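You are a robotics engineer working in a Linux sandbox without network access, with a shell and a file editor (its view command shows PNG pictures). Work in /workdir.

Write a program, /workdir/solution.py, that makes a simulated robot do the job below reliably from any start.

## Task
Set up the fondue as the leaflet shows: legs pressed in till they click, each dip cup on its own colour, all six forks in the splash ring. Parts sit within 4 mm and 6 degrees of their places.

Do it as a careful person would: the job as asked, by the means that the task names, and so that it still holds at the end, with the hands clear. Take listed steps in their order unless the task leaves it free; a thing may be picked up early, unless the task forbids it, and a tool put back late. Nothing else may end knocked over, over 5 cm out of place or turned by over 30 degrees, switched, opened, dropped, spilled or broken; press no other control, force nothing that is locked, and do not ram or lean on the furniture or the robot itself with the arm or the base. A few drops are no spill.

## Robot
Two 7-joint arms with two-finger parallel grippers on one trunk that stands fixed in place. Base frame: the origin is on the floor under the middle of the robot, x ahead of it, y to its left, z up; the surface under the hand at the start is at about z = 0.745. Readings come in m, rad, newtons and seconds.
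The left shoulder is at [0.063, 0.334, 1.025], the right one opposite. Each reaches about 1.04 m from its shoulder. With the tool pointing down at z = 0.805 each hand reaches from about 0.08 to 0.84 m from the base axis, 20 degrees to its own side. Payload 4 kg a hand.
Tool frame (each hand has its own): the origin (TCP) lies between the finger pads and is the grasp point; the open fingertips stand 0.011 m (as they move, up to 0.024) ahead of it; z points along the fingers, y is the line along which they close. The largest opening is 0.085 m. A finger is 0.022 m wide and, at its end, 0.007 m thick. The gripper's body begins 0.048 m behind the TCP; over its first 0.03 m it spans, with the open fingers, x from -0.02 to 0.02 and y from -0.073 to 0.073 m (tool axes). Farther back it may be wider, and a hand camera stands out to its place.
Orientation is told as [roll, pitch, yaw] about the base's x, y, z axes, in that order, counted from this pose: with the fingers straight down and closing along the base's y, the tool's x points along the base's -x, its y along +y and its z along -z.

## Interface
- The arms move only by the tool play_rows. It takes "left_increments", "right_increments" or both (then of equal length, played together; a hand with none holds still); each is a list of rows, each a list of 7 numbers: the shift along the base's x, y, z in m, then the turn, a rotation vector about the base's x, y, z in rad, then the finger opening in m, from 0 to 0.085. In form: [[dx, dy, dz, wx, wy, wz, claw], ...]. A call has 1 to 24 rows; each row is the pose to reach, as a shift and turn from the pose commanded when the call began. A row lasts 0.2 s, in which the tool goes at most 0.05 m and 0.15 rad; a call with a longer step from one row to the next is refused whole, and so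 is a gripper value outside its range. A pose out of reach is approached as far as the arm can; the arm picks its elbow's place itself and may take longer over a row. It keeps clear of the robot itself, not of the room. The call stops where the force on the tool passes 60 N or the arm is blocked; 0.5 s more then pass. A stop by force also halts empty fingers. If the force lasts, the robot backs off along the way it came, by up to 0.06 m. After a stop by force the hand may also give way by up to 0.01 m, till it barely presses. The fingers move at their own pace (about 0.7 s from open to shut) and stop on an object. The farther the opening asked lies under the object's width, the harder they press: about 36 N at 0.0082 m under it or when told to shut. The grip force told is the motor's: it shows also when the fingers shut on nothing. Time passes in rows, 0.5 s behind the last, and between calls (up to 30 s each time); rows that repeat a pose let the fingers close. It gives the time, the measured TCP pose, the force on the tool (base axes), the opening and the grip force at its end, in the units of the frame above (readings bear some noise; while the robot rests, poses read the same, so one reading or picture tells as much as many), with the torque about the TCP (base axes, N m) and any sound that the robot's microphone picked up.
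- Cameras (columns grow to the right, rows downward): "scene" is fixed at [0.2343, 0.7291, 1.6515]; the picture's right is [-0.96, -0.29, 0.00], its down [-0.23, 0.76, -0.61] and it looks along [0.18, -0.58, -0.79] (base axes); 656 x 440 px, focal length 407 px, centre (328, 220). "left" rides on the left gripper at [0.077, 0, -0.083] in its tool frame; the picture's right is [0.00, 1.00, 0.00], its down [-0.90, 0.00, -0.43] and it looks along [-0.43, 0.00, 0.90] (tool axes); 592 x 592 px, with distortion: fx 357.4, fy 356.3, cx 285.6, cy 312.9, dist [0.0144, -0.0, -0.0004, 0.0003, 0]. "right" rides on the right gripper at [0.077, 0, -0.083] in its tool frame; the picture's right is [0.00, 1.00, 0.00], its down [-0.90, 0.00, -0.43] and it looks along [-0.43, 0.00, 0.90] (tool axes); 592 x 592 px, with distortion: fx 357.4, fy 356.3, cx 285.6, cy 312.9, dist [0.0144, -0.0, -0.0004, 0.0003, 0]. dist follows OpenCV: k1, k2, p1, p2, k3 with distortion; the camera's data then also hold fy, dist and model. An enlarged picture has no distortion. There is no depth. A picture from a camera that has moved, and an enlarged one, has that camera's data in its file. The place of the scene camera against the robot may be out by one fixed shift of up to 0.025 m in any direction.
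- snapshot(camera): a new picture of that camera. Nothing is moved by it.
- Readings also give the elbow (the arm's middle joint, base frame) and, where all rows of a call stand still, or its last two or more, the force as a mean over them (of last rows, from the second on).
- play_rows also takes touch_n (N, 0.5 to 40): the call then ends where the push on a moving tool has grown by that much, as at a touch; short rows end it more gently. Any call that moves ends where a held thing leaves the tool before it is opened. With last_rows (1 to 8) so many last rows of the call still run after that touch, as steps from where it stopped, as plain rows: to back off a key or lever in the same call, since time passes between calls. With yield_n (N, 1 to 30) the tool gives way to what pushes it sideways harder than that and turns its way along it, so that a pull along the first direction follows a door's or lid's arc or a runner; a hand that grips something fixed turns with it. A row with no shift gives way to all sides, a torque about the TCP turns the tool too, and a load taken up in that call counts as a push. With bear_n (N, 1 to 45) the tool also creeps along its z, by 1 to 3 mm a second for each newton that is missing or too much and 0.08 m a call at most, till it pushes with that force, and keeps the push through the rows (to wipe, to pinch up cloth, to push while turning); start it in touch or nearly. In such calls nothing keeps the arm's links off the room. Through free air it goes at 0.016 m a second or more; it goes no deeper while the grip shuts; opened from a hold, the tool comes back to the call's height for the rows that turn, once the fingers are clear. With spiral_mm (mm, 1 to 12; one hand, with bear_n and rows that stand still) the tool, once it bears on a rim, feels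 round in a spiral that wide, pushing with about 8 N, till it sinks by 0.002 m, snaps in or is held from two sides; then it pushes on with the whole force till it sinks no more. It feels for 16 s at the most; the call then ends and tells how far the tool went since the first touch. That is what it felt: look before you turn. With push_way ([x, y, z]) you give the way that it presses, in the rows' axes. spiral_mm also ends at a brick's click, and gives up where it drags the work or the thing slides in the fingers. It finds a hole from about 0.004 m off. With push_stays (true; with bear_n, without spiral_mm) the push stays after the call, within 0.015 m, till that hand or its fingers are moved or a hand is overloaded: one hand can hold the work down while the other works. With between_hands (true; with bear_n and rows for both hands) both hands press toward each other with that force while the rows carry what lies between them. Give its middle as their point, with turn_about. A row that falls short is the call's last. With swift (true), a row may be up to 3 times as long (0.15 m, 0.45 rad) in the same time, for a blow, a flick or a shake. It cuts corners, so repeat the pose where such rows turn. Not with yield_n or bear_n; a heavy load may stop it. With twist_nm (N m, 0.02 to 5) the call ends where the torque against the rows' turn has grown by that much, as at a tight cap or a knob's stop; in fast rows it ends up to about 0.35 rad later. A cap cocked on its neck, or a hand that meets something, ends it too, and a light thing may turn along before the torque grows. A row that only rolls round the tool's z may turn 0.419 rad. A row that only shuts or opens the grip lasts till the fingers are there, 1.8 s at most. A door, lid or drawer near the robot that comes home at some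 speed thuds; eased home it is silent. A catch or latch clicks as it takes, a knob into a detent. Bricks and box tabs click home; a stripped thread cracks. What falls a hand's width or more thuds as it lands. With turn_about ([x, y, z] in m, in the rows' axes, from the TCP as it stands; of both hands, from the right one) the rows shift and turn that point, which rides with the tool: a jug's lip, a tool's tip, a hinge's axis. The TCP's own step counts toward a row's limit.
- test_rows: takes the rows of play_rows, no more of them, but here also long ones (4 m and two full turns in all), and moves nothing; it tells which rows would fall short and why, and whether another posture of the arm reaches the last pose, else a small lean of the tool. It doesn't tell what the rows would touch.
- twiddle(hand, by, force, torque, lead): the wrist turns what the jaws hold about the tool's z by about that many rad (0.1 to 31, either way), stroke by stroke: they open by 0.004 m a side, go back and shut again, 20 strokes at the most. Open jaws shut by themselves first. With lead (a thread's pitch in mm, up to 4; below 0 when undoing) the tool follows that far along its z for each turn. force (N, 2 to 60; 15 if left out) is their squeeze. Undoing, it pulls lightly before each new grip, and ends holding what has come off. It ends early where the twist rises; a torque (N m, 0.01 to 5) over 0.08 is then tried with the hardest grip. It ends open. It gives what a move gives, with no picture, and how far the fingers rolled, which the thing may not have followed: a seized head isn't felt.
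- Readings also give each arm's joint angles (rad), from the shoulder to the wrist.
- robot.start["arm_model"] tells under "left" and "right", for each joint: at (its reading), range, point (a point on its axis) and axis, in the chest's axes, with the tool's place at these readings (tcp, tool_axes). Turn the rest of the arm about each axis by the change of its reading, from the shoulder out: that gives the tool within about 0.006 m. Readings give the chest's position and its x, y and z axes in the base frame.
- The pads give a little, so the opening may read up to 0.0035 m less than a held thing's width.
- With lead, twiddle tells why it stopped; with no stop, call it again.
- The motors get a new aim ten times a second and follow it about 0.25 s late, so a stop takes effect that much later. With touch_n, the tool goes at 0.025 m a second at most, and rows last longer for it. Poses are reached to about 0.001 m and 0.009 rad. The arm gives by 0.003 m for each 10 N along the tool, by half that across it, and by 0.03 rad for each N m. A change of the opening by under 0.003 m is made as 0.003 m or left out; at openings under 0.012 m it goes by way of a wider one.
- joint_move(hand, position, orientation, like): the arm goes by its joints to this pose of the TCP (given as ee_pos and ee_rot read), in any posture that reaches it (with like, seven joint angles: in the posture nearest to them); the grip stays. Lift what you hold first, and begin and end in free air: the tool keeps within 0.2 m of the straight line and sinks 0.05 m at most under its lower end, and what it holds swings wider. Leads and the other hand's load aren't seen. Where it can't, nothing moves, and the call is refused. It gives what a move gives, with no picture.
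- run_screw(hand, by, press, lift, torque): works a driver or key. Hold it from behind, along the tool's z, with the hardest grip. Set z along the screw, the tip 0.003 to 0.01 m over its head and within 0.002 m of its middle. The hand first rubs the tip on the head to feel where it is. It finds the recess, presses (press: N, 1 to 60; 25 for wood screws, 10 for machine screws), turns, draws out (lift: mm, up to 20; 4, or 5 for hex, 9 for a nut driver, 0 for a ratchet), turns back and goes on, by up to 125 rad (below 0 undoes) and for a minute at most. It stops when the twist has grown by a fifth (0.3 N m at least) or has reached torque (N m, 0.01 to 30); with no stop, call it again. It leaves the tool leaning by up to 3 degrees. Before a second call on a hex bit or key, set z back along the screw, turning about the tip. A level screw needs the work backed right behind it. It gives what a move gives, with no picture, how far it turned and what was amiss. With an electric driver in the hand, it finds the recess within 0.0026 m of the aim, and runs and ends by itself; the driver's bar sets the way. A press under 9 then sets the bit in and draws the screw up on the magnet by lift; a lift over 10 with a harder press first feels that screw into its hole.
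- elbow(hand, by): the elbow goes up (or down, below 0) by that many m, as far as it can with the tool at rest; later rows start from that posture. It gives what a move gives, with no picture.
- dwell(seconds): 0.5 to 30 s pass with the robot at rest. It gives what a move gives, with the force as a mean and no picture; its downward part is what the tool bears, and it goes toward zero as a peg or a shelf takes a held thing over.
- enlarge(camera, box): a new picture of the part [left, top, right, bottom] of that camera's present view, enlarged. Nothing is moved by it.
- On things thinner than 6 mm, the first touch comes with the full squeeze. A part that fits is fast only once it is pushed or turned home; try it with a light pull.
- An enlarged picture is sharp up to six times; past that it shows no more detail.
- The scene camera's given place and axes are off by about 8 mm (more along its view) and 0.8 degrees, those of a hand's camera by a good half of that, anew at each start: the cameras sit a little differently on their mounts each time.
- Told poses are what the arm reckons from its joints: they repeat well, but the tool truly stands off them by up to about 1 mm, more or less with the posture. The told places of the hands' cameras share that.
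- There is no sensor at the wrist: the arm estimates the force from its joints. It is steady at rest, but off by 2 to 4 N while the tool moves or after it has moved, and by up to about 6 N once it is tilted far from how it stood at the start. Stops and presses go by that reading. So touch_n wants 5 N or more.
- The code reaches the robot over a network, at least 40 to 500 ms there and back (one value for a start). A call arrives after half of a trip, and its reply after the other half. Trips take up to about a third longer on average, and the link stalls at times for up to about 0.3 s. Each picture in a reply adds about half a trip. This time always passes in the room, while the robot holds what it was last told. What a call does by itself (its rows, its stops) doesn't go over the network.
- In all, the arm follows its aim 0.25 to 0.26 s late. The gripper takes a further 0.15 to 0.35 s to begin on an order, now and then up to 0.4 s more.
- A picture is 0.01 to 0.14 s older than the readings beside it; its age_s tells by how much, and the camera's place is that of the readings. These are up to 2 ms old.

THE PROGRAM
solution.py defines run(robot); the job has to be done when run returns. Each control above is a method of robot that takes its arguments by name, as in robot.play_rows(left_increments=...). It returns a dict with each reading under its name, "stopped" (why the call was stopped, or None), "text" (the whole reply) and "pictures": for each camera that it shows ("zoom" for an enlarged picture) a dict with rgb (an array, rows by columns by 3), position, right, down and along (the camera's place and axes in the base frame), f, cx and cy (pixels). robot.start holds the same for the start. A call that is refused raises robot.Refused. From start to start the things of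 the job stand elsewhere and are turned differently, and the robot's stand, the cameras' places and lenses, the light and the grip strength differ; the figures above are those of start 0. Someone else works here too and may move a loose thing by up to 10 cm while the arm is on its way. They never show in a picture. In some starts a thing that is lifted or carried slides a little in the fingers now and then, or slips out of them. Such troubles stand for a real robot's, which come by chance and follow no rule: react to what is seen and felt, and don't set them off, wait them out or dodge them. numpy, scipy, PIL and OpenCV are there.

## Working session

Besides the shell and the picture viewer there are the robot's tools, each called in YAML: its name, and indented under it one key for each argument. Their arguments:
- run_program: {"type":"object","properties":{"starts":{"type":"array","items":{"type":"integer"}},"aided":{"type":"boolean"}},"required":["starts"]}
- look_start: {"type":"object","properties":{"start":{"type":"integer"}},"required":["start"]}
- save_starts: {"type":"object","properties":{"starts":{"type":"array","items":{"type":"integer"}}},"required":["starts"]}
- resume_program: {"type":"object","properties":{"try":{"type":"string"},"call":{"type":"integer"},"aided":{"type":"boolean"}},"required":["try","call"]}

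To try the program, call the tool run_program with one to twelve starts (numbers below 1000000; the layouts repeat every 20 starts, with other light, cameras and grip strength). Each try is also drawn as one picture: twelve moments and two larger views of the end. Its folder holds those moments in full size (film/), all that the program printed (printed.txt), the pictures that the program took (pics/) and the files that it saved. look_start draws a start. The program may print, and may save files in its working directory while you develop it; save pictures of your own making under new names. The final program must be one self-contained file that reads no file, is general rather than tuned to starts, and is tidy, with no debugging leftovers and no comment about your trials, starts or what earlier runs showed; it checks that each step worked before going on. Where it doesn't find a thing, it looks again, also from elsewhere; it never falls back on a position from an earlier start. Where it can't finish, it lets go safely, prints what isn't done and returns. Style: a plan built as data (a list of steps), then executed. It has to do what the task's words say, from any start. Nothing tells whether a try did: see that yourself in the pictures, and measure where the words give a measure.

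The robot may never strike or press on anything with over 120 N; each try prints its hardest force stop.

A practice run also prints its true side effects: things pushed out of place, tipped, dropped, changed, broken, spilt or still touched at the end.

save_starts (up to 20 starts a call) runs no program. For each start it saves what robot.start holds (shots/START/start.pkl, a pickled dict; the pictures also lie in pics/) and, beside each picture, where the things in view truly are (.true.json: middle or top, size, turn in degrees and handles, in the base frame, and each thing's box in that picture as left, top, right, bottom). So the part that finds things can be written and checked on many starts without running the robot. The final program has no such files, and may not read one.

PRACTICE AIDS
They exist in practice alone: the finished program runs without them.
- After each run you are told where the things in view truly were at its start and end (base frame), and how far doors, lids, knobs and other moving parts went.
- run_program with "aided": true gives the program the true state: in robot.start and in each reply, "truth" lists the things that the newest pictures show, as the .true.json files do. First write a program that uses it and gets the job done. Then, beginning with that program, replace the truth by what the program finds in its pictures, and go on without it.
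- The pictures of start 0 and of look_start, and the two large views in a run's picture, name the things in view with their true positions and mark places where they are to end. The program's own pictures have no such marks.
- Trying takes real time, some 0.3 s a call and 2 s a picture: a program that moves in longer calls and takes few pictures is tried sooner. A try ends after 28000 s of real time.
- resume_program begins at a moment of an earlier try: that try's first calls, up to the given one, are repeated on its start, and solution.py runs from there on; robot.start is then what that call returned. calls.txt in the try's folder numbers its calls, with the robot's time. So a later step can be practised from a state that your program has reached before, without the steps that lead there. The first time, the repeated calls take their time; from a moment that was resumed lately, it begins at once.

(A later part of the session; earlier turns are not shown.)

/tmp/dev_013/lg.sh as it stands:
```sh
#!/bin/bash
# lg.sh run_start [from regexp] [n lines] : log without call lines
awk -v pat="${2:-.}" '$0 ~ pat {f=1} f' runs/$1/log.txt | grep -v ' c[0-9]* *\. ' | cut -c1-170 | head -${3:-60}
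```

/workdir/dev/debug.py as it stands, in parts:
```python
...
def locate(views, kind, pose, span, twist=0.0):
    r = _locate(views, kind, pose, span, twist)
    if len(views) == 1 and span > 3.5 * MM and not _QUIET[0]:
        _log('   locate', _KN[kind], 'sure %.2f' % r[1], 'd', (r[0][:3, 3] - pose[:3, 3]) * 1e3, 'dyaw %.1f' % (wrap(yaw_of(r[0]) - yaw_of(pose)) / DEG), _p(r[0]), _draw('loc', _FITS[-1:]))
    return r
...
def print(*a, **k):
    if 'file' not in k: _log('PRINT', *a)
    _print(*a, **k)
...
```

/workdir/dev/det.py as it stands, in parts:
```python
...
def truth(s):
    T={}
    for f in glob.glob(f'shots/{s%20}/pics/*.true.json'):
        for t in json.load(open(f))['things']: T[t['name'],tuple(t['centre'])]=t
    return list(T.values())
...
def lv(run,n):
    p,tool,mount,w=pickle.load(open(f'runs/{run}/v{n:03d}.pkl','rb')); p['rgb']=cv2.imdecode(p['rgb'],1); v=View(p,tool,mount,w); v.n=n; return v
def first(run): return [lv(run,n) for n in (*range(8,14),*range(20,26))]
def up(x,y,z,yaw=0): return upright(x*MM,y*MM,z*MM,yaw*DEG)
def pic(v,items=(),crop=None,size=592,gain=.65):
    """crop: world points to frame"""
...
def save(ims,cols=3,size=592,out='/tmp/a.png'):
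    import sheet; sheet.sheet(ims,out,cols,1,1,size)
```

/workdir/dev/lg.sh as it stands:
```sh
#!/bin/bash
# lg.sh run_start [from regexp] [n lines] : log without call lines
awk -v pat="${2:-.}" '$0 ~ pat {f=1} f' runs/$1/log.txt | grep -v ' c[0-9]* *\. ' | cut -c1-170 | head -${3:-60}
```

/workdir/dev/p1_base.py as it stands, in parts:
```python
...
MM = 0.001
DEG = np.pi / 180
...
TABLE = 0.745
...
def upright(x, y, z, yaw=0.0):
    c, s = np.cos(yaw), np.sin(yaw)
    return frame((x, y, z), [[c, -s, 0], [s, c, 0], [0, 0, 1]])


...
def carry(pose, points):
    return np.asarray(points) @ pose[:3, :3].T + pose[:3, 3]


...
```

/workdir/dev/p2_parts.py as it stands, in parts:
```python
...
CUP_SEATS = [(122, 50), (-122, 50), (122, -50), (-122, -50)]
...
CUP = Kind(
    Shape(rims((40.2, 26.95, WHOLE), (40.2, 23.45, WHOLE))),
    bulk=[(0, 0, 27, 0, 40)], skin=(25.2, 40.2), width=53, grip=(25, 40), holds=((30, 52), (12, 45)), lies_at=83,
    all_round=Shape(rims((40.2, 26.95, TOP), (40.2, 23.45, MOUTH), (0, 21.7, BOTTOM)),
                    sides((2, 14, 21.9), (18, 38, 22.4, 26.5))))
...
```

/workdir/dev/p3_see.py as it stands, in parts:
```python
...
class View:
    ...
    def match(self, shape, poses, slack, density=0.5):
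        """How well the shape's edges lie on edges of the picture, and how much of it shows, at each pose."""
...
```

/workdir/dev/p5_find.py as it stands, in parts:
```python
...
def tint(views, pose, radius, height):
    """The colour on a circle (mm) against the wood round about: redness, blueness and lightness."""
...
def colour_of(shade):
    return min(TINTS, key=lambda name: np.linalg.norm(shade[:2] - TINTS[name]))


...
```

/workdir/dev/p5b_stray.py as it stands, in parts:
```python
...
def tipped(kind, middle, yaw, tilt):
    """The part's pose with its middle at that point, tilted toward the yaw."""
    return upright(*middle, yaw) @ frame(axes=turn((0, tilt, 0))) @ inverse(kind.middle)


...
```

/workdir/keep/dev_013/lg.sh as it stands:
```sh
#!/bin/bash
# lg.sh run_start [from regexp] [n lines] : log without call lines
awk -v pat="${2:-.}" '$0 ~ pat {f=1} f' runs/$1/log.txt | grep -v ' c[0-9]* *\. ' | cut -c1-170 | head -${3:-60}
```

```bash
cd /workdir; dev/lg.sh 015_start14 . 75 | cut -c1-330; grep -m1 STOCK runs/015_start14/log.txt
```

```text
  33.0 c18 cal [409.3  79.6 745. ] yaw -90.1 tilt 0.0 [array([-3.4, -5.3, -9.1]), array([ 1.3,  4.3, -7.5])] 1.00 1.00 1.00 0.99 0.30 0.98
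  58.4 c31 cal [408.8  79.7 745. ] yaw -90.0 tilt 0.0 [array([-0.4,  2.8, -1.4]), array([-7.7,  1.7,  1. ])] 0.99 1.00 1.00 0.97 0.96 0.99
  58.4 c31 leaflet [687.8 118.9 745. ] yaw 1.1 tilt 0.0 0.82 1.0s
  58.4 c31 STOCK 20.8s 8 25 new: CUPw(255,225 s0.89) CUPy(585,51 s0.89) BUR(296,322 s0.89) CUPg(594,158 s0.78) REG(395,332 s0.77) POT(352,480 s0.75) LEG(535,283 s0.70) FO
  58.4 c31 STEP burner cup 0.1s [296.2 322.  745. ] yaw 0.0 tilt 0.0 left cost 1.3 lean 10->10 w 58 seat [408.8  79.7 753. ] yaw -30.0 tilt 0.0
  88.6 c36    locate BURNER sure 0.91 d [ 0.1 -0.2 -0. ] dyaw 0.0 [296.3 321.8 745. ] yaw 0.0 tilt 0.0 [26]
  96.9 c40 FORCED SLIP joint_move 1 4
 102.2 c43 PRINT burner cup: the part has slipped out of the fingers
 129.4 c61      review BURNER  False sure 0.26 off [0. 0. 0.]  tilt 0.0 
 129.4 c61 STOCK 2.8s 27 34 new: BUR(317,273 s0.86) | old: CUPw(255,225 s0.88) CUPy(584,52 s0.88) CUPg(593,157 s0.77) REG(395,332 s0.84) POT(352,480 s0.82) LEG(535,283 s0
 129.4 c61 STEP burner cup 0.1s [317.4 272.8 745. ] yaw 0.0 tilt 0.0 left cost 1.5 lean 10->10 w 58 seat [409.1  79.5 753. ] yaw -165.1 tilt 0.0
 149.2 c66    locate BURNER sure 0.97 d [ 0.3  0.4 -0. ] dyaw 0.0 [317.7 273.1 745. ] yaw 0.0 tilt 0.0 [35]
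 165.2 c73    load 0.98 0.96 slid [ 0.7  1.4 -0.3] turned deg [-0.1 -0.5 -0. ] foot [ 0.4  1.5 -0.3] [36]
 165.2 c73    host 0.98 0.98 [408.9  79.9 745. ] yaw -90.1 tilt 0.0 
 169.4 c75    let go at [408.8  79.7 753.2] yaw -165.2 tilt 0.2 level 8.2
 172.1 c78    inspect BURNER  True sure 0.91 off [ 0.   0.2 -0.3]  tilt 0.4 [37]
 172.1 c78 STEP flame regulator 0.1s [394.9 332.1 745. ] yaw -12.1 tilt 0.2 left cost 0.2 lean 0->0 w 28 seat [409.   80.1 780. ] yaw -60.1 tilt 0.0
 178.4 c83    locate REGULATOR sure 0.86 d [ 0.   0.3 -0. ] dyaw -0.0 [394.9 332.3 745. ] yaw -12.1 tilt 0.2 [38]
 189.2 c90    load 0.66 0.51 slid [ 0.7  0.1 -0.4] turned deg [-0.1  0.6  0. ] foot [ 0.9  0.1 -0.4] [39]
 189.2 c90    host 0.98 0.98 0.81 [409.4  79.6 752.7] yaw -165.3 tilt 0.4 
 193.0 c92    let go at [409.9  79.2 780.2] yaw -60.0 tilt 0.2 level 35.2
 195.8 c95    inspect REGULATOR  True sure 0.87 off [ 0.3  0.1 -0.1] dyaw 0.1 tilt 0.6 [40]
 195.8 c95 STEP leg 1 0.2s [585.6 282.7 749.4] yaw -0.0 tilt 0.2 left cost 0.2 lean 0->0 w 14 seat [371.1  14.  753. ] yaw -15.1 tilt 0.0
 201.0 c99    locate LEG sure 0.79 d [-0.4  0.2 -0. ] dyaw 0.0 [585.2 282.9 749.4] yaw -0.0 tilt 0.2 [41]
 206.9 c101 FORCED SLIP play_rows 6 9
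 211.0 c103 PRINT leg 1: the part has slipped out of the fingers
 240.0 c121      review LEG  False sure 0.13 off [0. 0. 0.]  tilt 0.0 
 240.0 c121      review LEG  False sure 0.18 off [0. 0. 0.]  tilt 0.0 
 240.0 c121      review LEG  False sure 0.18 off [0. 0. 0.]  tilt 0.0 
 240.0 c121 STOCK 3.1s 42 49 new: LEG(584,283 s0.71) | old: CUPw(255,225 s0.89) CUPy(585,51 s0.89) CUPg(593,158 s0.81) POT(352,480 s0.81) LEG(535,283 s0.74) FOR(539,-151 
 240.0 c121 STEP leg 1 0.2s [534.8 283.  749.1] yaw -0.0 tilt 0.1 left cost 0.6 lean 0->0 w 14 seat [371.1  13.9 753. ] yaw -165.1 tilt 0.0
 259.3 c125    locate LEG sure 0.77 d [0.5 0.  0. ] dyaw 0.0 [535.3 283.1 749.1] yaw -0.0 tilt 0.1 [50]
 275.1 c132    load 0.78 0.78 slid [ 0.8  0.1 -0.5] turned deg [-0.1 -0.2  0. ] foot [ 0.7  0.2 -0.5] [51, 52]
 275.1 c132    host 1.00 0.99 [409.   80.3 745. ] yaw -90.0 tilt 0.0 
 281.9 c135    let go at [371.2  14.4 754.9] yaw -165.2 tilt 0.2 level 9.9
 284.9 c138    inspect LEG  True sure 0.82 off [-0.1 -0.2  1.3]  tilt 0.6 [53]
 284.9 c138 STEP leg 2 0.1s [584.3 283.1 749. ] yaw 0.0 tilt 0.0 left cost 0.1 lean 0->0 w 14 seat [371.1 146.1 753. ] yaw -30.0 tilt 0.0
 288.1 c140    locate LEG sure 0.77 d [ 0.2 -0.1  0. ] dyaw 0.0 [584.6 283.  749. ] yaw 0.0 tilt 0.0 [54]
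 299.2 c147    load 0.78 0.78 slid [ 0.8  0.1 -0.8] turned deg [ 0.3 -0.3  0. ] foot [ 0.5 -0.1 -0.8] [55, 56]
 299.2 c147    host 0.83 0.84 [409.1  80.  745. ] yaw -90.1 tilt 0.0 
 305.7 c150    let go at [371.4 145.5 755.1] yaw -30.1 tilt 0.2 level 10.1
 308.9 c153    inspect LEG  True sure 0.78 off [-0.4 -0.   1.6]  tilt 0.5 [57]
 308.9 c153 STEP leg 3 0.1s [634.5 283.1 749.2] yaw 0.0 tilt 0.5 left cost 0.1 lean 1->0 w 14 seat [485.1  79.9 753. ] yaw -30.1 tilt 0.0
 312.2 c155    locate LEG sure 0.80 d [-0.5  0.1  0. ] dyaw -0.0 [634.  283.2 749.2] yaw 0.0 tilt 0.5 [58]
 322.9 c162    load 0.72 0.71 slid [ 0.6 -0.1 -0.6] turned deg [ 0.4 -0.7  0. ] foot [ 0.  -0.5 -0.7] [59, 60]
 322.9 c162    host 1.00 1.00 [409.1  79.9 745. ] yaw -90.1 tilt 0.0 
 329.8 c165    let go at [485.2  79.5 755. ] yaw -30.0 tilt 0.0 level 10.0
 332.7 c168    inspect LEG  True sure 0.78 off [-0.3 -0.   1.6]  tilt 0.4 [61]
 332.7 c168 STEP white dip cup 0.1s [255.3 225.1 744. ] yaw -0.0 tilt 0.3 right cost 1.9 lean 0->0 w 53 seat [459.  -42.2 753. ] yaw -60.1 tilt 0.0
 343.9 c173    locate CUP sure 0.93 d [-0.8 -0.4  0. ] dyaw 0.0 [254.5 224.7 744. ] yaw -0.0 tilt 0.3 [62]
 355.7 c180    load 1.00 1.00 slid [ 0.4  0.4 -0.4] turned deg [-0.4 -0.3 -0. ] foot [ 0.3  0.6 -0.4] [63]
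 355.7 c180    host 0.98 0.98 [408.2  80.4 745. ] yaw -90.1 tilt 0.0 
 359.9 c182    let go at [458.2 -42.1 752.8] yaw -60.0 tilt 0.1 level 7.8
 362.5 c185    inspect CUP white True sure 0.95 off [ 0.2 -0.4 -0. ]  tilt 0.2 [64]
 362.5 c185 PRINT blue dip cup: the part was not found
 390.7 c205      review CUP blue False sure 0.13 off [0. 0. 0.]  tilt 0.0 
 390.7 c205 STOCK 1.5s 65 72 new: | old: CUPy(584,51 s0.90) CUPg(593,158 s0.78) POT(352,479 s0.80) FOR(539,-150 s0.76) FOR(489,-150 s0.78) SPL(590,470 s0.73) FOR(490,-240
 390.7 c205    lies 8 views 65 2.1s [458.4 200.7 761. ] -> [457.9 206.3 779.3] yaw 107 tilt 21.8 sure 0.33 
 390.7 c205    lies 8 views 65 1.4s [474.4 196.7 869. ] -> [488.2 185.  879.5] yaw 180 tilt 90.4 sure 0.42 
 390.7 c205    lies 8 views 65 1.4s [418.4 132.7 869. ] -> [395.2 114.1 875.3] yaw -42 tilt 60.4 sure 0.27 
 390.7 c205    lies 8 views 65 1.3s [414.4 200.7 869. ] -> [399.1 208.1 884.8] yaw 90 tilt 84.7 sure 0.37 
 390.7 c205    lies 8 views 65 1.3s [474.4 132.7 869. ] -> [488.1 137.3 877.9] yaw 180 tilt 90.3 sure 0.30 
 390.7 c205    lies 8 views 65 1.3s [434.4 252.7 869. ] -> [437.4 248.  906.1] yaw 94 tilt 93.0 sure 0.23 
 390.7 c205    lies 8 views 65 0.7s [874.4 716.7 801. ] -> [860.8 706.3 781. ] yaw 90 tilt 128.4 sure 0.45 
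 390.7 c205    lies 8 views 65 0.6s [874.4 716.7 805. ] -> [874.4 708.6 806.3] yaw 0 tilt 140.9 sure 0.29 
 425.8 c213    lies 4 views 73 1.3s [860.8 706.3 781. ] -> [881.  721.8 811.4] yaw -164 tilt 126.0 sure 0.14 [73, 74, 76]
 457.2 c221    lies 4 views 77 1.8s [488.2 185.  879.5] -> [483.6 159.2 893. ] yaw 3 tilt 85.7 sure 0.26 [77, 78, 79, 80]
 488.7 c229    lies 4 views 81 1.9s [399.1 208.1 884.8] -> [400.9 206.7 871.1] yaw 91 tilt 82.6 sure 0.24 [81, 82, 83, 84]
 488.7 c229 PRINT blue dip cup: the part was not found
 524.7 c246      review CUP blue False sure 0.16 off [0. 0. 0.]  tilt 0.0 
 524.7 c246 STOCK 1.7s 85 92 new: | old: CUPy(584,51 s0.89) CUPg(594,158 s0.79) POT(352,480 s0.78) FOR(538,-150 s0.79) FOR(490,-151 s0.73) SPL(590,470 s0.69) FOR(489,-241
 524.7 c246    lies 8 views 85 2.6s [458.4 200.7 765. ] -> [455.9 200.1 779.9] yaw -158 tilt 16.0 sure 0.30 
 524.7 c246    lies 8 views 85 1.8s [402.4 164.7 869. ] -> [383.5 157.9 877.8] yaw -159 tilt 105.7 sure 0.20 
 524.7 c246    lies 8 views 85 2.1s [422.4 232.7 869. ] -> [411.2 235.8 870.7] yaw -90 tilt 99.8 sure 0.21 
 524.7 c246    lies 8 views 85 1.8s [478.4 228.7 869. ] -> [455.8 228.3 885.8] yaw 90 tilt 64.4 sure 0.21 
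  58.4 c31 STOCK 20.8s 8 25 new: CUPw(255,225 s0.89) CUPy(585,51 s0.89) BUR(296,322 s0.89) CUPg(594,158 s0.78) REG(395,332 s0.77) POT(352,480 s0.75) LEG(535,283 s0.70) FOR(539,-150 s0.70) FOR(489,-150 s0.69) LEG(585,283 s0.69) SPL(590,470 s0.68) FOR(489,-240 s0.66) FOR(489,-195 s0.66) FOR(539,-240 s0.66) LEG(635,283 s0.65) POT(305,-235 s0.64) FOR(539,-195 s0.58) | old:
```

```bash
cd /workdir; ls runs; cat > /tmp/t.py <<'EOF'
import sys; sys.path.insert(0,'dev')
exec(open('dev/det.py').read())
import os,re
for run in sorted(os.listdir('runs')):
    if not os.path.exists(f'runs/{run}/v025.pkl'): continue
    s=int(run.split('start')[1]); T=truth(s)
    try: V=first(run)
    except Exception as e: print(run,e); continue
    b=[t for t in T if t['name']=='fondue board'][0]; B=upright(*b['centre'][:2],TABLE,b['yaw']*DEG)
    o=[]
    for c,spot in zip(('white','blue','yellow','green'),CUP_SEATS):
        t=[t for t in T if t['name'].startswith(c)]
        if not t: o.append(c[0]+' -'); continue
        p=upright(*t[0]['centre'][:2],TABLE); seeing=[v for v in V if v.match(CUP.shape,p[None],MM)[1][0]>.3]
        p,_=locate(seeing,CUP,p,3*MM); sh=tint(seeing,p,*CUP.skin); st=tint(V,B@upright(*MM*np.array(spot),0),6,8)
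        o.append(f"{c[0]}{'' if colour_of(sh)==c else '!!'} {sh[0]:5.2f} {sh[1]:5.2f} {sh[2]:5.2f} |{st[0]:5.2f} {st[1]:5.2f}{'' if colour_of(st)==c else '!!'}")
    print(run[:3],'%2d'%s,*o,sep='  ',flush=True)
EOF
python3 /tmp/t.py
```

```text
002_start0
003_start0
004_start6
005_start6
006_start0
007_start0
008_start1
008_start12
008_start3
008_start9
009_start3
013_start0
013_start12
013_start2
013_start4
013_start5
013_start6
013_start7
013_start8
014_start1
014_start10
014_start11
014_start13
014_start3
014_start9
015_start14
015_start15
015_start16
015_start17
015_start18
015_start19
009   3  w -0.13  0.26  0.41 |-0.16  0.30  b -0.41  0.63 -0.26 |-0.55  0.76  y  0.04 -0.49  0.25 | 0.05 -0.70  g -0.48 -0.15 -0.04 |-0.60 -0.17
013   0  w -0.10  0.24  0.44 |-0.18  0.29  b -0.40  0.61 -0.29 |-0.58  0.75  y  0.07 -0.57  0.26 | 0.05 -0.69  g -0.51 -0.17 -0.00 |-0.61 -0.15
013  12  w -0.13  0.26  0.50 |-0.17  0.31  b -0.41  0.59 -0.22 |-0.56  0.78  y  0.05 -0.42  0.24 | 0.05 -0.73  g -0.46 -0.14 -0.03 |-0.60 -0.14
013   2  w -0.12  0.26  0.47 |-0.19  0.31  b -0.38  0.62 -0.25 |-0.59  0.74  y  0.04 -0.55  0.27 | 0.05 -0.68  g -0.47 -0.11 -0.04 |-0.59 -0.14
013   4  w -0.13  0.27  0.46 |-0.14  0.28  b -0.43  0.63 -0.25 |-0.57  0.76  y  0.05 -0.54  0.24 | 0.05 -0.71  g -0.42 -0.01  0.05 |-0.62 -0.16
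013   5  w -0.13  0.22  0.44 |-0.14  0.28  b -0.35  0.56 -0.23 |-0.57  0.74  y  0.06 -0.50  0.21 | 0.06 -0.76  g -0.46 -0.12 -0.06 |-0.59 -0.14
013   6  w -0.14  0.25  0.47 |-0.16  0.30  b -0.34  0.60 -0.29 |-0.55  0.76  y  0.05 -0.48  0.24 | 0.06 -0.67  g -0.44 -0.11 -0.01 |-0.57 -0.12
013   7  w -0.12  0.23  0.49 |-0.18  0.31  b -0.38  0.58 -0.31 |-0.58  0.79  y  0.07 -0.47  0.18 | 0.04 -0.69  g -0.47 -0.14 -0.07 |-0.62 -0.17
013   8  w -0.12  0.22  0.43 |-0.18  0.31  b -0.36  0.59 -0.29 |-0.56  0.75  y  0.07 -0.53  0.23 | 0.05 -0.72  g -0.44 -0.16 -0.04 |-0.61 -0.14
014   1  w -0.13  0.24  0.45 |-0.17  0.26  b -0.39  0.60 -0.32 |-0.57  0.80  y  0.06 -0.48  0.25 | 0.06 -0.68  g -0.43 -0.12 -0.02 |-0.62 -0.16
014  10  w -0.12  0.23  0.50 |-0.20  0.30  b -0.45  0.68 -0.30 |-0.56  0.78  y  0.05 -0.47  0.22 | 0.05 -0.71  g -0.47 -0.08  0.02 |-0.60 -0.13
014  11  w -0.11  0.24  0.48 |-0.19  0.30  b -0.40  0.64 -0.28 |-0.60  0.76  y  0.05 -0.50  0.18 | 0.07 -0.73  g -0.50 -0.15 -0.05 |-0.63 -0.12
014  13  w -0.12  0.29  0.53 |-0.20  0.29  b -0.36  0.58 -0.32 |-0.55  0.75  y  0.05 -0.53  0.23 | 0.05 -0.72  g -0.48 -0.12 -0.01 |-0.59 -0.15
014   3  w -0.13  0.26  0.39 |-0.16  0.30  b -0.39  0.66 -0.28 |-0.55  0.76  y  0.05 -0.50  0.24 | 0.06 -0.68  g -0.46 -0.14 -0.05 |-0.59 -0.16
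014   9  w -0.11  0.22  0.46 |-0.15  0.27  b -0.36  0.61 -0.22 |-0.58  0.77  y  0.07 -0.49  0.18 | 0.06 -0.74  g -0.47 -0.12 -0.10 |-0.68 -0.19
015  14  w -0.13  0.23  0.47 |-0.17  0.31  b!! -0.19  0.37  0.26 |-0.55  0.73  y  0.05 -0.50  0.21 | 0.04 -0.69  g -0.45 -0.12 -0.05 |-0.58 -0.15
015  15  w -0.14  0.27  0.46 |-0.16  0.30  b -0.41  0.68 -0.28 |-0.57  0.76  y  0.05 -0.58  0.26 | 0.04 -0.71  g -0.51 -0.17 -0.03 |-0.61 -0.16
015  16  w -0.12  0.25  0.52 |-0.18  0.29  b -0.40  0.60 -0.18 |-0.55  0.73  y  0.08 -0.45  0.21 | 0.05 -0.68  g -0.44 -0.13 -0.06 |-0.60 -0.14
015  17  w -0.13  0.24  0.46 |-0.20  0.31  b -0.39  0.64 -0.23 |-0.56  0.75  y  0.05 -0.57  0.24 | 0.04 -0.71  g -0.48 -0.17  0.11 |-0.54 -0.12
015  18  w -0.12  0.24  0.44 |-0.18  0.28  b -0.41  0.63 -0.24 |-0.57  0.75  y  0.08 -0.54  0.20 | 0.03 -0.72  g -0.45 -0.14 -0.06 |-0.66 -0.18
015  19  w -0.11  0.23  0.46 |-0.16  0.28  b -0.43  0.63 -0.36 |-0.56  0.75  y  0.06 -0.54  0.16 | 0.04 -0.71  g -0.45 -0.15 -0.11 |-0.59 -0.14
```

```bash
cd /workdir; cat > /tmp/t.py <<'EOF'
import sys; sys.path.insert(0,'dev')
exec(open('dev/det.py').read())
V=first('015_start14'); p=up(255,225,745); ims=[]
for v in V:
    if v.match(CUP.shape,p[None],MM)[1][0]>.3:
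        print(v.n,tint([v],p,*CUP.skin),tint([v],p,12,3),tint([v],p,0,35)); ims.append(pic(v,[],carry(p,[(-.06,-.06,0),(.06,.06,.04),(.06,-.06,0),(-.06,.06,0)]),300))
save(ims,4,300)
EOF
python3 /tmp/t.py
```

```text
8 [-0.19  0.34  0.37] [-0.22  0.38 -0.81] [-1.03  1.02 -1.95]
10 [-0.4   0.6  -0.17] [-0.25  0.44 -0.63] [-0.17  0.39 -0.57]
21 [-0.17  0.34  0.41] [-0.18  0.32 -0.74] [-1.    1.12 -2.49]
22 [-0.21  0.4   0.15] [-0.22  0.41 -0.79] [-0.95  0.89 -1.91]
```

View /tmp/a.png

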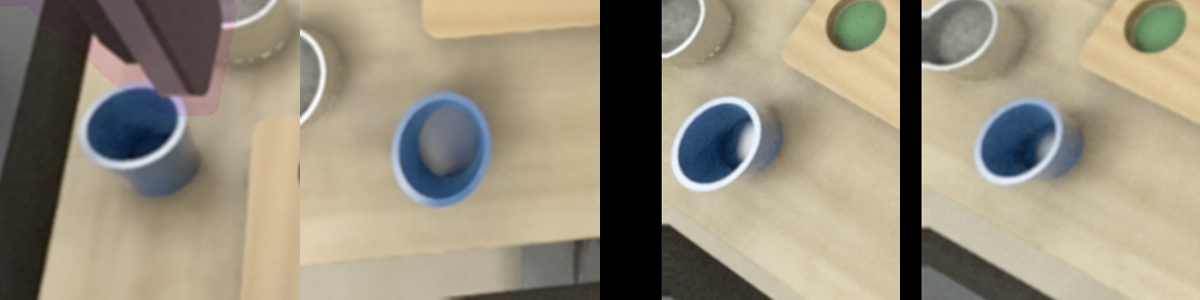

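```bash
cd /workdir; cat > /tmp/t.py <<'EOF'
import sys; sys.path.insert(0,'dev')
exec(open('dev/det.py').read())
import os,re,collections
R=collections.defaultdict(list); CS=[(25.2,40.2),(21,37),(20,30),(17,40),(21,40)]
for run in sorted(os.listdir('runs')):
    if not os.path.exists(f'runs/{run}/v025.pkl'): continue
    s=int(run.split('start')[1]); T=truth(s); V=first(run)
    for c in ('white','blue','yellow','green'):
        t=[t for t in T if t['name'].startswith(c)]
        if not t: continue
        p=upright(*t[0]['centre'][:2],TABLE); seeing=[v for v in V if v.match(CUP.shape,p[None],MM)[1][0]>.3]
        p,_=locate(seeing,CUP,p,3*MM)
        for cs in CS:
            R[cs,c,'all'].append(tint(seeing,p,*cs))
            R[cs,c,'one']+=[x for x in [tint([v],p,*cs) for v in seeing] if x.any()]
pickle.dump(dict(R),open('/tmp/tints.pkl','wb'))
for k,v in R.items():
    v=np.array(v); print(k,len(v),'med',np.median(v,0),'lo',np.percentile(v,0 if k[2]=='all' else 3,0),'hi',np.percentile(v,100 if k[2]=='all' else 97,0))
EOF
python3 /tmp/t.py | sort
```

```text
((17, 40), 'blue', 'all') 21 med [-0.88  0.85 -1.12] lo [-0.97  0.78 -1.45] hi [-0.79  0.89 -1.06]
((17, 40), 'blue', 'one') 154 med [-0.87  0.86 -1.12] lo [-1.    0.73 -1.48] hi [-0.66  0.93 -0.99]
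((17, 40), 'green', 'all') 21 med [-0.81 -0.45 -0.78] lo [-0.9  -0.5  -0.89] hi [-0.58 -0.2  -0.64]
((17, 40), 'green', 'one') 173 med [-0.82 -0.45 -0.78] lo [-0.94 -0.62 -1.07] hi [-0.57 -0.21 -0.64]
((17, 40), 'white', 'all') 21 med [-0.14  0.24 -0.09] lo [-0.16  0.15 -0.17] hi [-0.11  0.27 -0.04]
((17, 40), 'white', 'one') 121 med [-0.13  0.23 -0.09] lo [-0.16  0.18 -0.28] hi [-0.1   0.27  0.02]
((17, 40), 'yellow', 'all') 21 med [ 0.15 -1.57 -0.45] lo [ 0.11 -1.67 -0.68] hi [ 0.2  -1.37 -0.36]
((17, 40), 'yellow', 'one') 168 med [ 0.15 -1.56 -0.46] lo [ 0.12 -1.75 -0.66] hi [ 0.2  -1.28 -0.31]
((20, 30), 'blue', 'all') 21 med [-0.8   0.83 -0.91] lo [-0.88  0.65 -1.38] hi [-0.55  0.9  -0.74]
((20, 30), 'blue', 'one') 162 med [-0.8   0.82 -0.92] lo [-0.92  0.55 -1.26] hi [-0.32  0.88 -0.46]
((20, 30), 'green', 'all') 21 med [-0.79 -0.43 -0.59] lo [-0.88 -0.48 -0.75] hi [-0.55 -0.37 -0.43]
((20, 30), 'green', 'one') 180 med [-0.78 -0.42 -0.57] lo [-0.89 -0.54 -0.81] hi [-0.44 -0.23 -0.25]
((20, 30), 'white', 'all') 21 med [-0.12  0.21  0.04] lo [-0.14  0.17 -0.13] hi [-0.08  0.26  0.14]
((20, 30), 'white', 'one') 125 med [-0.12  0.22  0.05] lo [-0.16  0.14 -0.25] hi [-0.08  0.26  0.2 ]
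((20, 30), 'yellow', 'all') 21 med [ 0.14 -1.51 -0.28] lo [ 0.11 -1.69 -0.47] hi [ 0.18 -1.17 -0.17]
((20, 30), 'yellow', 'one') 173 med [ 0.14 -1.5  -0.28] lo [ 0.09 -1.69 -0.48] hi [ 0.19 -0.75 -0.  ]
((21, 37), 'blue', 'all') 21 med [-0.81  0.83 -0.9 ] lo [-0.87  0.74 -1.32] hi [-0.72  0.86 -0.8 ]
((21, 37), 'blue', 'one') 156 med [-0.8   0.83 -0.92] lo [-0.92  0.74 -1.26] hi [-0.61  0.88 -0.74]
((21, 37), 'green', 'all') 21 med [-0.78 -0.43 -0.57] lo [-0.85 -0.48 -0.77] hi [-0.72 -0.34 -0.41]
((21, 37), 'green', 'one') 177 med [-0.78 -0.42 -0.57] lo [-0.87 -0.53 -0.88] hi [-0.61 -0.26 -0.43]
((21, 37), 'white', 'all') 21 med [-0.13  0.23  0.07] lo [-0.16  0.18 -0.08] hi [-0.11  0.26  0.17]
((21, 37), 'white', 'one') 121 med [-0.13  0.23  0.07] lo [-0.16  0.18 -0.2 ] hi [-0.09  0.27  0.25]
((21, 37), 'yellow', 'all') 21 med [ 0.13 -1.5  -0.27] lo [ 0.11 -1.65 -0.53] hi [ 0.19 -1.33 -0.15]
((21, 37), 'yellow', 'one') 168 med [ 0.14 -1.47 -0.27] lo [ 0.09 -1.66 -0.52] hi [ 0.18 -1.06 -0.11]
((21, 40), 'blue', 'all') 21 med [-0.82  0.85 -1.  ] lo [-0.94  0.73 -1.29] hi [-0.66  0.89 -0.85]
((21, 40), 'blue', 'one') 155 med [-0.81  0.86 -1.  ] lo [-0.98  0.73 -1.34] hi [-0.61  0.93 -0.83]
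((21, 40), 'green', 'all') 21 med [-0.8  -0.44 -0.66] lo [-0.89 -0.51 -0.81] hi [-0.57 -0.21 -0.55]
((21, 40), 'green', 'one') 174 med [-0.82 -0.46 -0.67] lo [-0.93 -0.62 -0.92] hi [-0.64 -0.28 -0.51]
((21, 40), 'white', 'all') 21 med [-0.13  0.24  0.03] lo [-0.15  0.17 -0.07] hi [-0.11  0.27  0.08]
((21, 40), 'white', 'one') 121 med [-0.13  0.23  0.03] lo [-0.16  0.17 -0.21] hi [-0.1   0.28  0.15]
((21, 40), 'yellow', 'all') 21 med [ 0.16 -1.54 -0.35] lo [ 0.14 -1.72 -0.55] hi [ 0.21 -1.4  -0.27]
((21, 40), 'yellow', 'one') 167 med [ 0.16 -1.55 -0.35] lo [ 0.12 -1.78 -0.55] hi [ 0.2  -1.25 -0.21]
((25.2, 40.2), 'blue', 'all') 21 med [-0.39  0.61 -0.28] lo [-0.45  0.37 -0.36] hi [-0.19  0.68  0.26]
((25.2, 40.2), 'blue', 'one') 155 med [-0.39  0.61 -0.26] lo [-0.53  0.4  -0.38] hi [-0.26  0.71 -0.09]
((25.2, 40.2), 'green', 'all') 21 med [-0.46 -0.14 -0.04] lo [-0.51 -0.17 -0.11] hi [-0.42 -0.01  0.11]
((25.2, 40.2), 'green', 'one') 174 med [-0.47 -0.14 -0.04] lo [-0.54 -0.22 -0.14] hi [-0.38 -0.07  0.07]
((25.2, 40.2), 'white', 'all') 21 med [-0.12  0.24  0.46] lo [-0.14  0.22  0.39] hi [-0.1   0.29  0.53]
((25.2, 40.2), 'white', 'one') 122 med [-0.12  0.24  0.46] lo [-0.16  0.21  0.31] hi [-0.1   0.28  0.57]
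((25.2, 40.2), 'yellow', 'all') 21 med [ 0.05 -0.5   0.23] lo [ 0.04 -0.58  0.16] hi [ 0.08 -0.42  0.27]
((25.2, 40.2), 'yellow', 'one') 167 med [ 0.06 -0.5   0.22] lo [ 0.03 -0.68  0.12] hi [ 0.09 -0.38  0.3 ]
```

```bash
cd /workdir; sed -i 's/skin=(25.2, 40.2), width=53/skin=(21, 37), width=53/' dev/p2_parts.py; f(){ dev/lg.sh "$@" | grep -v 'host\|review\|STOCK' | sed 's/  */ /g'; }; f 015_start15 'STEP yellow' 75; echo; f 015_start18 'STEP white' 64
```

```text
 677.9 c345 STEP yellow dip cup 0.1s [631.4 88.6 746.2] yaw 0.0 tilt 0.3 left cost 0.4 lean 0->0 w 53 seat [410.2 -42. 753. ] yaw 30.1 tilt 0.0
 682.2 c349 locate CUP sure 0.89 d [-0.5 -0.3 -0. ] dyaw -0.0 [630.9 88.3 746.2] yaw 0.0 tilt 0.3 [116]
 689.8 c353 FORCED SLIP joint_move 3 6
 695.0 c356 PRINT yellow dip cup: the part has slipped out of the fingers
 721.5 c375 lies 8 views 117 3.2s [580.1 38.5 773. ] -> [580.1 38.2 773.5] yaw -0 tilt 44.0 sure 0.49 
 721.5 c375 lies 8 views 117 2.2s [408.1 -41.5 765. ] -> [410.1 -41.3 765. ] yaw -158 tilt 2.8 sure 0.27 
 721.5 c375 lies 8 views 117 1.4s [392.1 2.5 845. ] -> [393. 22.5 856.5] yaw -5 tilt 69.5 sure 0.44 
 721.5 c375 lies 8 views 117 0.9s [396.1 -93.5 869. ] -> [388.2 -94.9 866.3] yaw -90 tilt 93.0 sure 0.50 
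 721.5 c375 lies 8 views 117 0.5s [220.1 638.5 789. ] -> [212.1 647.2 773.5] yaw 34 tilt 90.1 sure 0.61 
 721.5 c375 lies 8 views 117 0.9s [660.1 606.5 869. ] -> [666.6 615.9 877.3] yaw 90 tilt 123.3 sure 0.56 
 721.5 c375 lies 8 views 117 1.6s [ 660.1 -249.5 769. ] -> [ 679.7 -232.1 782.4] yaw 26 tilt 125.1 sure 0.55 
 721.5 c375 lies 8 views 117 0.8s [800.1 666.5 769. ] -> [815. 676.8 781.3] yaw 90 tilt 127.2 sure 0.39 
 745.8 c378 lies 1 views 125 0.6s [212.1 647.2 773.5] -> [223.9 668.1 771.6] yaw 61 tilt 89.9 sure 0.46 [125]
 767.3 c386 lies 4 views 126 2.1s [666.6 615.9 877.3] -> [668.7 605.9 896.9] yaw 90 tilt 62.0 sure 0.24 [126, 127, 128, 129]
 801.7 c395 lies 4 views 130 2.0s [ 679.7 -232.1 782.4] -> [ 665.5 -213.6 798.8] yaw -26 tilt 172.9 sure 0.31 [130, 131, 132, 133]
 801.7 c395 PRINT yellow dip cup: the part was not found
 839.3 c412 lies 8 views 134 3.4s [580.1 38.5 773. ] -> [579.2 38.1 773.9] yaw 0 tilt 44.9 sure 0.56 
 839.3 c412 lies 8 views 134 1.6s [408.1 -41.5 769. ] -> [410.9 -41. 779.1] yaw 68 tilt 7.6 sure 0.38 
 839.3 c412 lies 8 views 134 0.9s [704.1 578.5 869. ] -> [696. 599.2 869.1] yaw 90 tilt 130.4 sure 0.62 
 839.3 c412 lies 8 views 134 0.4s [248.1 606.5 773. ] -> [243.8 610.1 780.1] yaw 179 tilt 112.4 sure 0.82 
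 839.3 c412 lies 8 views 134 0.4s [288.1 538.5 869. ] -> [278.6 537.2 866.9] yaw 179 tilt 112.2 sure 0.86 
 839.3 c412 lies 8 views 134 0.8s [792.1 674.5 749. ] -> [792.8 674.5 778.6] yaw 90 tilt 134.6 sure 0.40 
 839.3 c412 lies 8 views 134 1.6s [ 656.1 -257.5 761. ] -> [ 645.7 -239.5 783.5] yaw 24 tilt 84.8 sure 0.47 
 839.3 c412 lies 8 views 134 2.3s [640.1 314.5 761. ] -> [639.9 309.5 776.1] yaw 90 tilt 141.3 sure 0.27 
 868.6 c418 lies 3 views 142 1.4s [278.6 537.2 866.9] -> [265.6 523.7 844.8] yaw 1 tilt 93.4 sure 0.24 [142, 143, 144]
 889.6 c424 lies 3 views 145 1.4s [243.8 610.1 780.1] -> [227.7 591.2 768.6] yaw 0 tilt 83.7 sure 0.31 [145, 146, 147]
 916.0 c432 lies 4 views 148 1.9s [696. 599.2 869.1] -> [684.7 561.5 870.6] yaw 90 tilt 176.1 sure 0.19 [148, 149, 150, 151]
 916.0 c432 PRINT yellow dip cup: the part was not found
 952.6 c449 lies 8 views 152 1.8s [584.1 38.5 773. ] -> [579.3 38.2 774.2] yaw 1 tilt 45.0 sure 0.57 
 952.6 c449 lies 8 views 152 1.1s [412.1 -41.5 769. ] -> [411.1 -40.4 772.1] yaw 55 tilt 11.7 sure 0.30 
 952.6 c449 lies 8 views 152 1.1s [456.1 -33.5 869. ] -> [440.1 -41.8 859.4] yaw -90 tilt 79.4 sure 0.33 
 952.6 c449 lies 8 views 152 0.8s [248.1 654.5 769. ] -> [233.8 656.7 776. ] yaw -135 tilt 88.9 sure 0.67 
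 952.6 c449 lies 8 views 152 1.6s [ 640.1 -249.5 777. ] -> [ 639.7 -234.3 782.8] yaw -156 tilt 90.8 sure 0.51 
 952.6 c449 lies 8 views 152 1.5s [540.1 314.5 765. ] -> [542.5 306.5 774.9] yaw 180 tilt 69.7 sure 0.30 
 952.6 c449 lies 8 views 152 1.4s [588.1 314.5 765. ] -> [604.3 313.5 773. ] yaw 90 tilt 62.9 sure 0.40 
 952.6 c449 lies 8 views 152 1.1s [392.1 210.5 765. ] -> [410.6 197.9 780.7] yaw -79 tilt 14.9 sure 0.31 
 985.1 c456 lies 3 views 160 1.4s [233.8 656.7 776. ] -> [218.6 648.5 776.1] yaw 14 tilt 90.4 sure 0.25 [160, 161, 162]
1011.1 c464 lies 4 views 163 1.9s [579.3 38.2 774.2] -> [579.4 38.1 773. ] yaw 0 tilt 44.6 sure 0.65 [163, 164, 165, 166]
1011.1 c464 STEP yellow dip cup 0.4s [565.4 38. 758.7] yaw 0.3 tilt 44.6 right cost 2.5 lean 15->30 w 45 OPEN [ 580.1 -377.5 745. ] yaw -150.0 tilt 0.0
1039.2 c471 PRINT yellow dip cup: the fingers did not close on the part
1085.0 c498 lies 4 views 175 1.7s [579.4 38.1 773. ] -> [579.6 37.6 773.1] yaw 0 tilt 44.4 sure 0.66 [175, 176, 177, 178]
1085.0 c498 STEP yellow dip cup 0.4s [565.6 37.6 758.8] yaw 0.0 tilt 44.4 right cost 2.6 lean 1->45 w 52 OPEN [ 580.1 -377.5 745. ] yaw -60.0 tilt 0.0
1127.9 c509 load 0.62 0.69 slid [-0.4 -0.1 0.6] turned deg [-0.5 5.1 -0.6] foot [1.5 0.3 2.5] [179]
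1131.8 c511 let go at [ 580.7 -377.2 746.1] yaw -60.0 tilt 0.2 level 1.1
1156.3 c519 lies 2 views 180 0.9s [ 580.8 -377.2 766.1] -> [ 581.1 -375.2 764.5] yaw 124 tilt 0.4 sure 0.84 [180, 181]
1156.3 c519 STEP yellow dip cup 0.1s [ 581.2 -375.4 744.5] yaw 124.3 tilt 0.4 right cost 0.3 lean 0->0 w 53 seat [410.4 -42.1 753. ] yaw 150.1 tilt 0.0
1161.5 c523 locate CUP sure 0.93 d [-0.2 0.4 0. ] dyaw -0.0 [ 581. -374.9 744.5] yaw 124.3 tilt 0.4 [182]
1172.8 c530 load 0.97 0.97 slid [-0.4 -0.1 -0.7] turned deg [0.1 0.1 0. ] foot [-0.4 -0.1 -0.7] [183]
1176.5 c532 let go at [410.7 -42.3 753.3] yaw 150.0 tilt 0.1 level 8.3
1179.0 c535 inspect CUP yellow True sure 0.95 off [0.6 0.2 0.2] tilt 0.2 [184]
1179.0 c535 STEP green dip cup 0.1s [643.6 -15.1 745.5] yaw 0.0 tilt 0.4 left cost 0.7 lean 0->0 w 53 seat [410.2 201.9 753. ] yaw 30.1 tilt 0.0
1191.3 c541 locate CUP sure 0.89 d [-0.5 -0.5 -0. ] dyaw 0.0 [643.1 -15.7 745.5] yaw 0.0 tilt 0.4 [185]
1204.0 c548 load 0.97 0.97 slid [-0.2 0.4 0.4] turned deg [ 0.2 -0.2 -0. ] foot [-0.3 0.2 0.4] [186]
1207.9 c550 let go at [410.9 201.7 752.7] yaw 29.9 tilt 0.1 level 7.7
1210.4 c553 inspect CUP green True sure 0.88 off [ 0.6 -0.2 -0.1] tilt 0.1 [187]
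1210.4 c553 STEP pot ring 0.1s [472.5 510. 745. ] yaw -24.7 tilt 0.0 left cost 0.0 lean 0->0 w 8 seat [460.3 80. 821.7] yaw -89.9 tilt 0.0
1216.7 c558 locate POT_RING sure 0.72 d [-0.6 -0.3 0. ] dyaw 0.1 [471.9 509.7 745. ] yaw -24.7 tilt 0.0 [188]
1227.3 c565 load 0.82 0.82 slid [ 0.3 -0.5 -0.6] turned deg [ 0. -0.1 -0.7] foot [ 0.9 -0.5 -0.6] [189]
1231.2 c567 let go at [460.7 79.6 821.8] yaw -90.1 tilt 0.1 level 76.8
1233.7 c570 inspect POT_RING True sure 0.72 off [ 0.6 -0.3 0. ] dyaw -0.1 tilt 0.2 [190]
1233.7 c570 STEP pot 0.1s [ 413.1 -252.9 745.2] yaw -81.0 tilt 0.3 right cost 2.0 lean 0->0 w 5 seat [460.9 79.7 826. ] yaw -69.9 tilt 0.0
1242.8 c574 locate POT sure 0.79 d [0.3 0.5 0. ] dyaw -0.4 [ 413.3 -252.5 745.2] yaw -81.4 tilt 0.3 [191]
1253.7 c581 load 0.82 0.82 slid [-0.3 0.4 0.6] turned deg [ 0.3 -0.1 -0. ] foot [-0.4 -0. 1. ] [192]
1257.3 c583 let go at [461.4 80.2 825.2] yaw -70.0 tilt 0.1 level 80.2

 745.1 c302 STEP white dip cup 0.1s [ 639.9 -228.1 744.6] yaw -0.0 tilt 0.3 right cost 0.2 lean 0->0 w 53 seat [ 427.4 -167. 753. ] yaw -5.0 tilt 0.0
 751.8 c306 locate CUP sure 0.94 d [ 0.5 -0.3 0. ] dyaw -0.0 [ 640.4 -228.4 744.6] yaw -0.0 tilt 0.3 [103]
 758.2 c308 FORCED SLIP play_rows 2 5
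 762.7 c310 PRINT white dip cup: the part has slipped out of the fingers
 797.7 c329 lies 8 views 104 2.0s [ 588.7 -256.3 777. ] -> [ 587.2 -261.6 767.6] yaw -148 tilt 81.7 sure 0.64 
 797.7 c329 lies 8 views 104 1.2s [ 848.7 -296.3 869. ] -> [ 846.3 -289.9 873.2] yaw -1 tilt 52.5 sure 0.18 
 797.7 c329 lies 8 views 104 1.7s [ 428.7 -164.3 765. ] -> [ 426.8 -161.8 776.2] yaw 94 tilt 23.4 sure 0.38 
 797.7 c329 lies 8 views 104 1.9s [848.7 359.7 861. ] -> [839.9 381.8 857.1] yaw -0 tilt 133.3 sure 0.34 
 797.7 c329 lies 8 views 104 0.9s [848.7 415.7 869. ] -> [851.6 421.4 861.2] yaw -0 tilt 128.6 sure 0.40 
 797.7 c329 lies 8 views 104 1.3s [ 380.7 -628.3 769. ] -> [ 383.2 -643.6 778. ] yaw -80 tilt 125.7 sure 0.26 
 797.7 c329 lies 8 views 104 1.3s [492.7 587.7 789. ] -> [497.6 577.2 779.1] yaw 90 tilt 129.4 sure 0.46 
 797.7 c329 lies 8 views 104 1.3s [848.7 291.7 857. ] -> [836.8 285.4 879.7] yaw -0 tilt 128.8 sure 0.40 
 843.0 c340 lies 4 views 112 2.1s [ 587.2 -261.6 767.6] -> [ 586.9 -261.6 768.2] yaw -147 tilt 81.1 sure 0.55 [112, 113, 114, 115]
 881.1 c349 lies 4 views 116 2.0s [497.6 577.2 779.1] -> [496.4 588.3 777.4] yaw 90 tilt 111.4 sure 0.28 [116, 117, 118, 119]
 916.2 c357 lies 4 views 120 1.9s [836.8 285.4 879.7] -> [867.6 290.3 882.4] yaw -0 tilt 117.9 sure 0.23 [120, 121, 122, 123]
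 916.2 c357 PRINT white dip cup: the part was not found
 958.5 c374 lies 8 views 124 2.7s [ 588.7 -260.3 777. ] -> [ 587.7 -261.5 767.9] yaw -147 tilt 83.0 sure 0.61 
 958.5 c374 lies 8 views 124 2.3s [ 424.7 -168.3 761. ] -> [ 424.5 -170.2 780.5] yaw -137 tilt 19.3 sure 0.36 
 958.5 c374 lies 8 views 124 0.9s [848.7 263.7 837. ] -> [845.9 261.9 836.8] yaw 0 tilt 42.0 sure 0.23 
 958.5 c374 lies 8 views 124 0.8s [812.7 267.7 869. ] -> [810.9 264.9 869.1] yaw 2 tilt 40.3 sure 0.20 
 958.5 c374 lies 8 views 124 0.7s [672.7 587.7 805. ] -> [693.1 591.1 806.4] yaw 90 tilt 126.3 sure 0.28 
 958.5 c374 lies 8 views 124 0.8s [ 828.7 -224.3 869. ] -> [ 814.1 -222.1 873.6] yaw 55 tilt 171.1 sure 0.15 
 958.5 c374 lies 8 views 124 0.8s [152.7 83.7 777. ] -> [149.3 68.9 779.8] yaw 180 tilt 99.8 sure 0.58 
 958.5 c374 lies 8 views 124 1.2s [848.7 403.7 829. ] -> [862.7 402.6 822.4] yaw -0 tilt 41.5 sure 0.21 
 998.3 c384 lies 4 views 132 1.8s [ 587.7 -261.5 767.9] -> [ 587.1 -261.4 768.9] yaw -147 tilt 81.9 sure 0.60 [132, 133, 134, 135]
 998.3 c384 STEP white dip cup 2.7s [ 603.8 -250.7 766.1] yaw -147.1 tilt 81.9 right cost 2.0 lean 8->7 w 45 OPEN [ 458.6 -522.3 766.8] yaw 45.0 tilt 83.0
1034.5 c394 load 0.82 0.73 slid [-0.5 1.2 0.6] turned deg [ 0. -2.5 0.5] foot [-0.4 1.3 1.1] [136]
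1039.9 c396 let go at [ 458.6 -523.2 766.4] yaw 42.8 tilt 82.9 level 21.4
1070.3 c405 lies 2 views 137 0.9s [ 472.6 -509.1 768.9] -> [ 473.7 -509.2 768.8] yaw 44 tilt 84.2 sure 0.54 [137, 138]
1070.3 c405 PRINT white dip cup: the part was not found
1132.4 c431 lies 4 views 147 1.3s [394.7 -51.5 765. ] -> [397.1 -45.8 781.8] yaw 110 tilt 155.9 sure 0.38 [148, 149, 150]
1132.4 c431 lies 8 views 139 2.1s [ 424.7 -164.3 765. ] -> [ 425.6 -173.4 773.1] yaw -105 tilt 32.0 sure 0.34 
1132.4 c431 lies 8 views 139 1.8s [ 848.7 -240.3 869. ] -> [ 842.3 -247.9 850.4] yaw -18 tilt 55.3 sure 0.08 
1132.4 c431 lies 8 views 139 0.7s [ 468.7 -508.3 777. ] -> [ 472.9 -510.4 767.5] yaw 46 tilt 81.7 sure 0.64 
1132.4 c431 lies 8 views 139 0.8s [828.7 271.7 869. ] -> [826.3 266.6 871.2] yaw 0 tilt 134.0 sure 0.22 
1132.4 c431 lies 8 views 139 0.7s [648.7 587.7 797. ] -> [670.4 587.7 799. ] yaw 90 tilt 133.3 sure 0.39 
1132.4 c431 lies 8 views 139 0.7s [604.7 519.7 869. ] -> [592.4 515.3 859.6] yaw 90 tilt 137.5 sure 0.54 
1132.4 c431 lies 8 views 139 0.7s [ 480.7 -628.3 769. ] -> [ 487.8 -643.3 780.2] yaw -97 tilt 129.4 sure 0.42 
1132.4 c431 lies 8 views 139 0.7s [ 848.7 -344.3 845. ] -> [ 850.1 -348.9 848.3] yaw 0 tilt 132.4 sure 0.42 
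1166.4 c436 lies 2 views 151 0.8s [ 472.9 -510.4 767.5] -> [ 472.8 -509.9 769.4] yaw 46 tilt 82.0 sure 0.55 [151, 152]
1166.4 c436 STEP white dip cup 0.3s [ 458.9 -524. 766.6] yaw 45.7 tilt 82.0 right cost 1.2 lean 37->45 w 52 OPEN [ 472.7 -508.3 745. ] yaw -150.0 tilt 0.0
1203.1 c446 load 0.60 0.61 slid [-1.4 0.3 2.1] turned deg [-0.3 -0.4 0. ] foot [-1.5 0.4 2.3] [153]
1208.7 c448 let go at [ 472.9 -508.4 745.5] yaw -149.9 tilt 0.1 level 0.5
1229.9 c457 lies 2 views 154 1.0s [ 472.9 -508.3 765.5] -> [ 475.2 -507.3 765.2] yaw 107 tilt 0.2 sure 0.81 [154, 155]
1229.9 c457 STEP white dip cup 0.1s [ 475.2 -507.3 745.2] yaw 107.5 tilt 0.2 right cost 0.4 lean 0->0 w 53 seat [ 427.2 -167. 753. ] yaw -140.0 tilt 0.0
1239.3 c461 locate CUP sure 0.98 d [-0.6 -0.4 0. ] dyaw -0.0 [ 474.6 -507.7 745.2] yaw 107.5 tilt 0.2 [156]
1257.2 c468 load 0.95 0.94 slid [-0.2 1.2 -0.6] turned deg [ 0.4 -0. 0. ] foot [-0.2 1. -0.6] [157]
1262.5 c470 let go at [ 427.6 -168.1 753.9] yaw -140.2 tilt 0.1 level 8.9
1265.7 c473 inspect CUP white True sure 0.96 off [ 0. -0.5 0.2] tilt 0.3 [158]
1265.7 c473 STEP blue dip cup 0.1s [588.3 90.1 745. ] yaw -0.0 tilt 0.4 left cost 0.2 lean 0->0 w 53 seat [449.3 75.4 753. ] yaw -20.1 tilt 0.0
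1280.7 c479 locate CUP sure 0.94 d [ 0.1 -0. 0. ] dyaw 0.0 [588.4 90. 745. ] yaw -0.0 tilt 0.4 [159]
1293.8 c486 load 0.99 0.99 slid [ 0.2 -0.1 -0. ] turned deg [ 0.1 -0.3 0. ] foot [ 0. -0.1 -0. ] [160]
1299.1 c488 let go at [449.5 75.9 753.2] yaw -20.0 tilt 0.4 level 8.2
1302.2 c491 inspect CUP blue True sure 0.94 off [0.5 0.1 0.3] tilt 0.1 [161]
1302.2 c491 STEP yellow dip cup 0.1s [646. 271.1 746.2] yaw -0.0 tilt 0.1 left cost 1.1 lean 0->0 w 53 seat [ 327.6 -158.3 753. ] yaw 10.0 tilt 0.0
1308.0 c495 locate CUP sure 0.93 d [-0. -0.1 -0. ] dyaw -0.0 [646. 271. 746.2] yaw -0.0 tilt 0.1 [162]
```

```bash
cd /workdir; python3 - <<'EOF'
import sys; sys.path.insert(0,'dev')
exec(open('dev/det.py').read())
ims=[]
for run,ns,mid,yaw,tilt in (('015_start18',(112,113,114,115),(586.9,-261.6,768.2),-147,81.1),('015_start15',(163,164,165,166),(579.4,38.1,773),0,44.6)):
    p=tipped(CUP,np.array(mid)*MM,yaw*DEG,tilt*DEG)
    for n in ns:
        v=lv(run,n); ims.append(pic(v,[(CUP.all_round,p)],np.array(mid)*MM+.035*np.array([*np.eye(3),*-np.eye(3)]),360))
save(ims,4,360)
EOF
```

```text
(no output)
```

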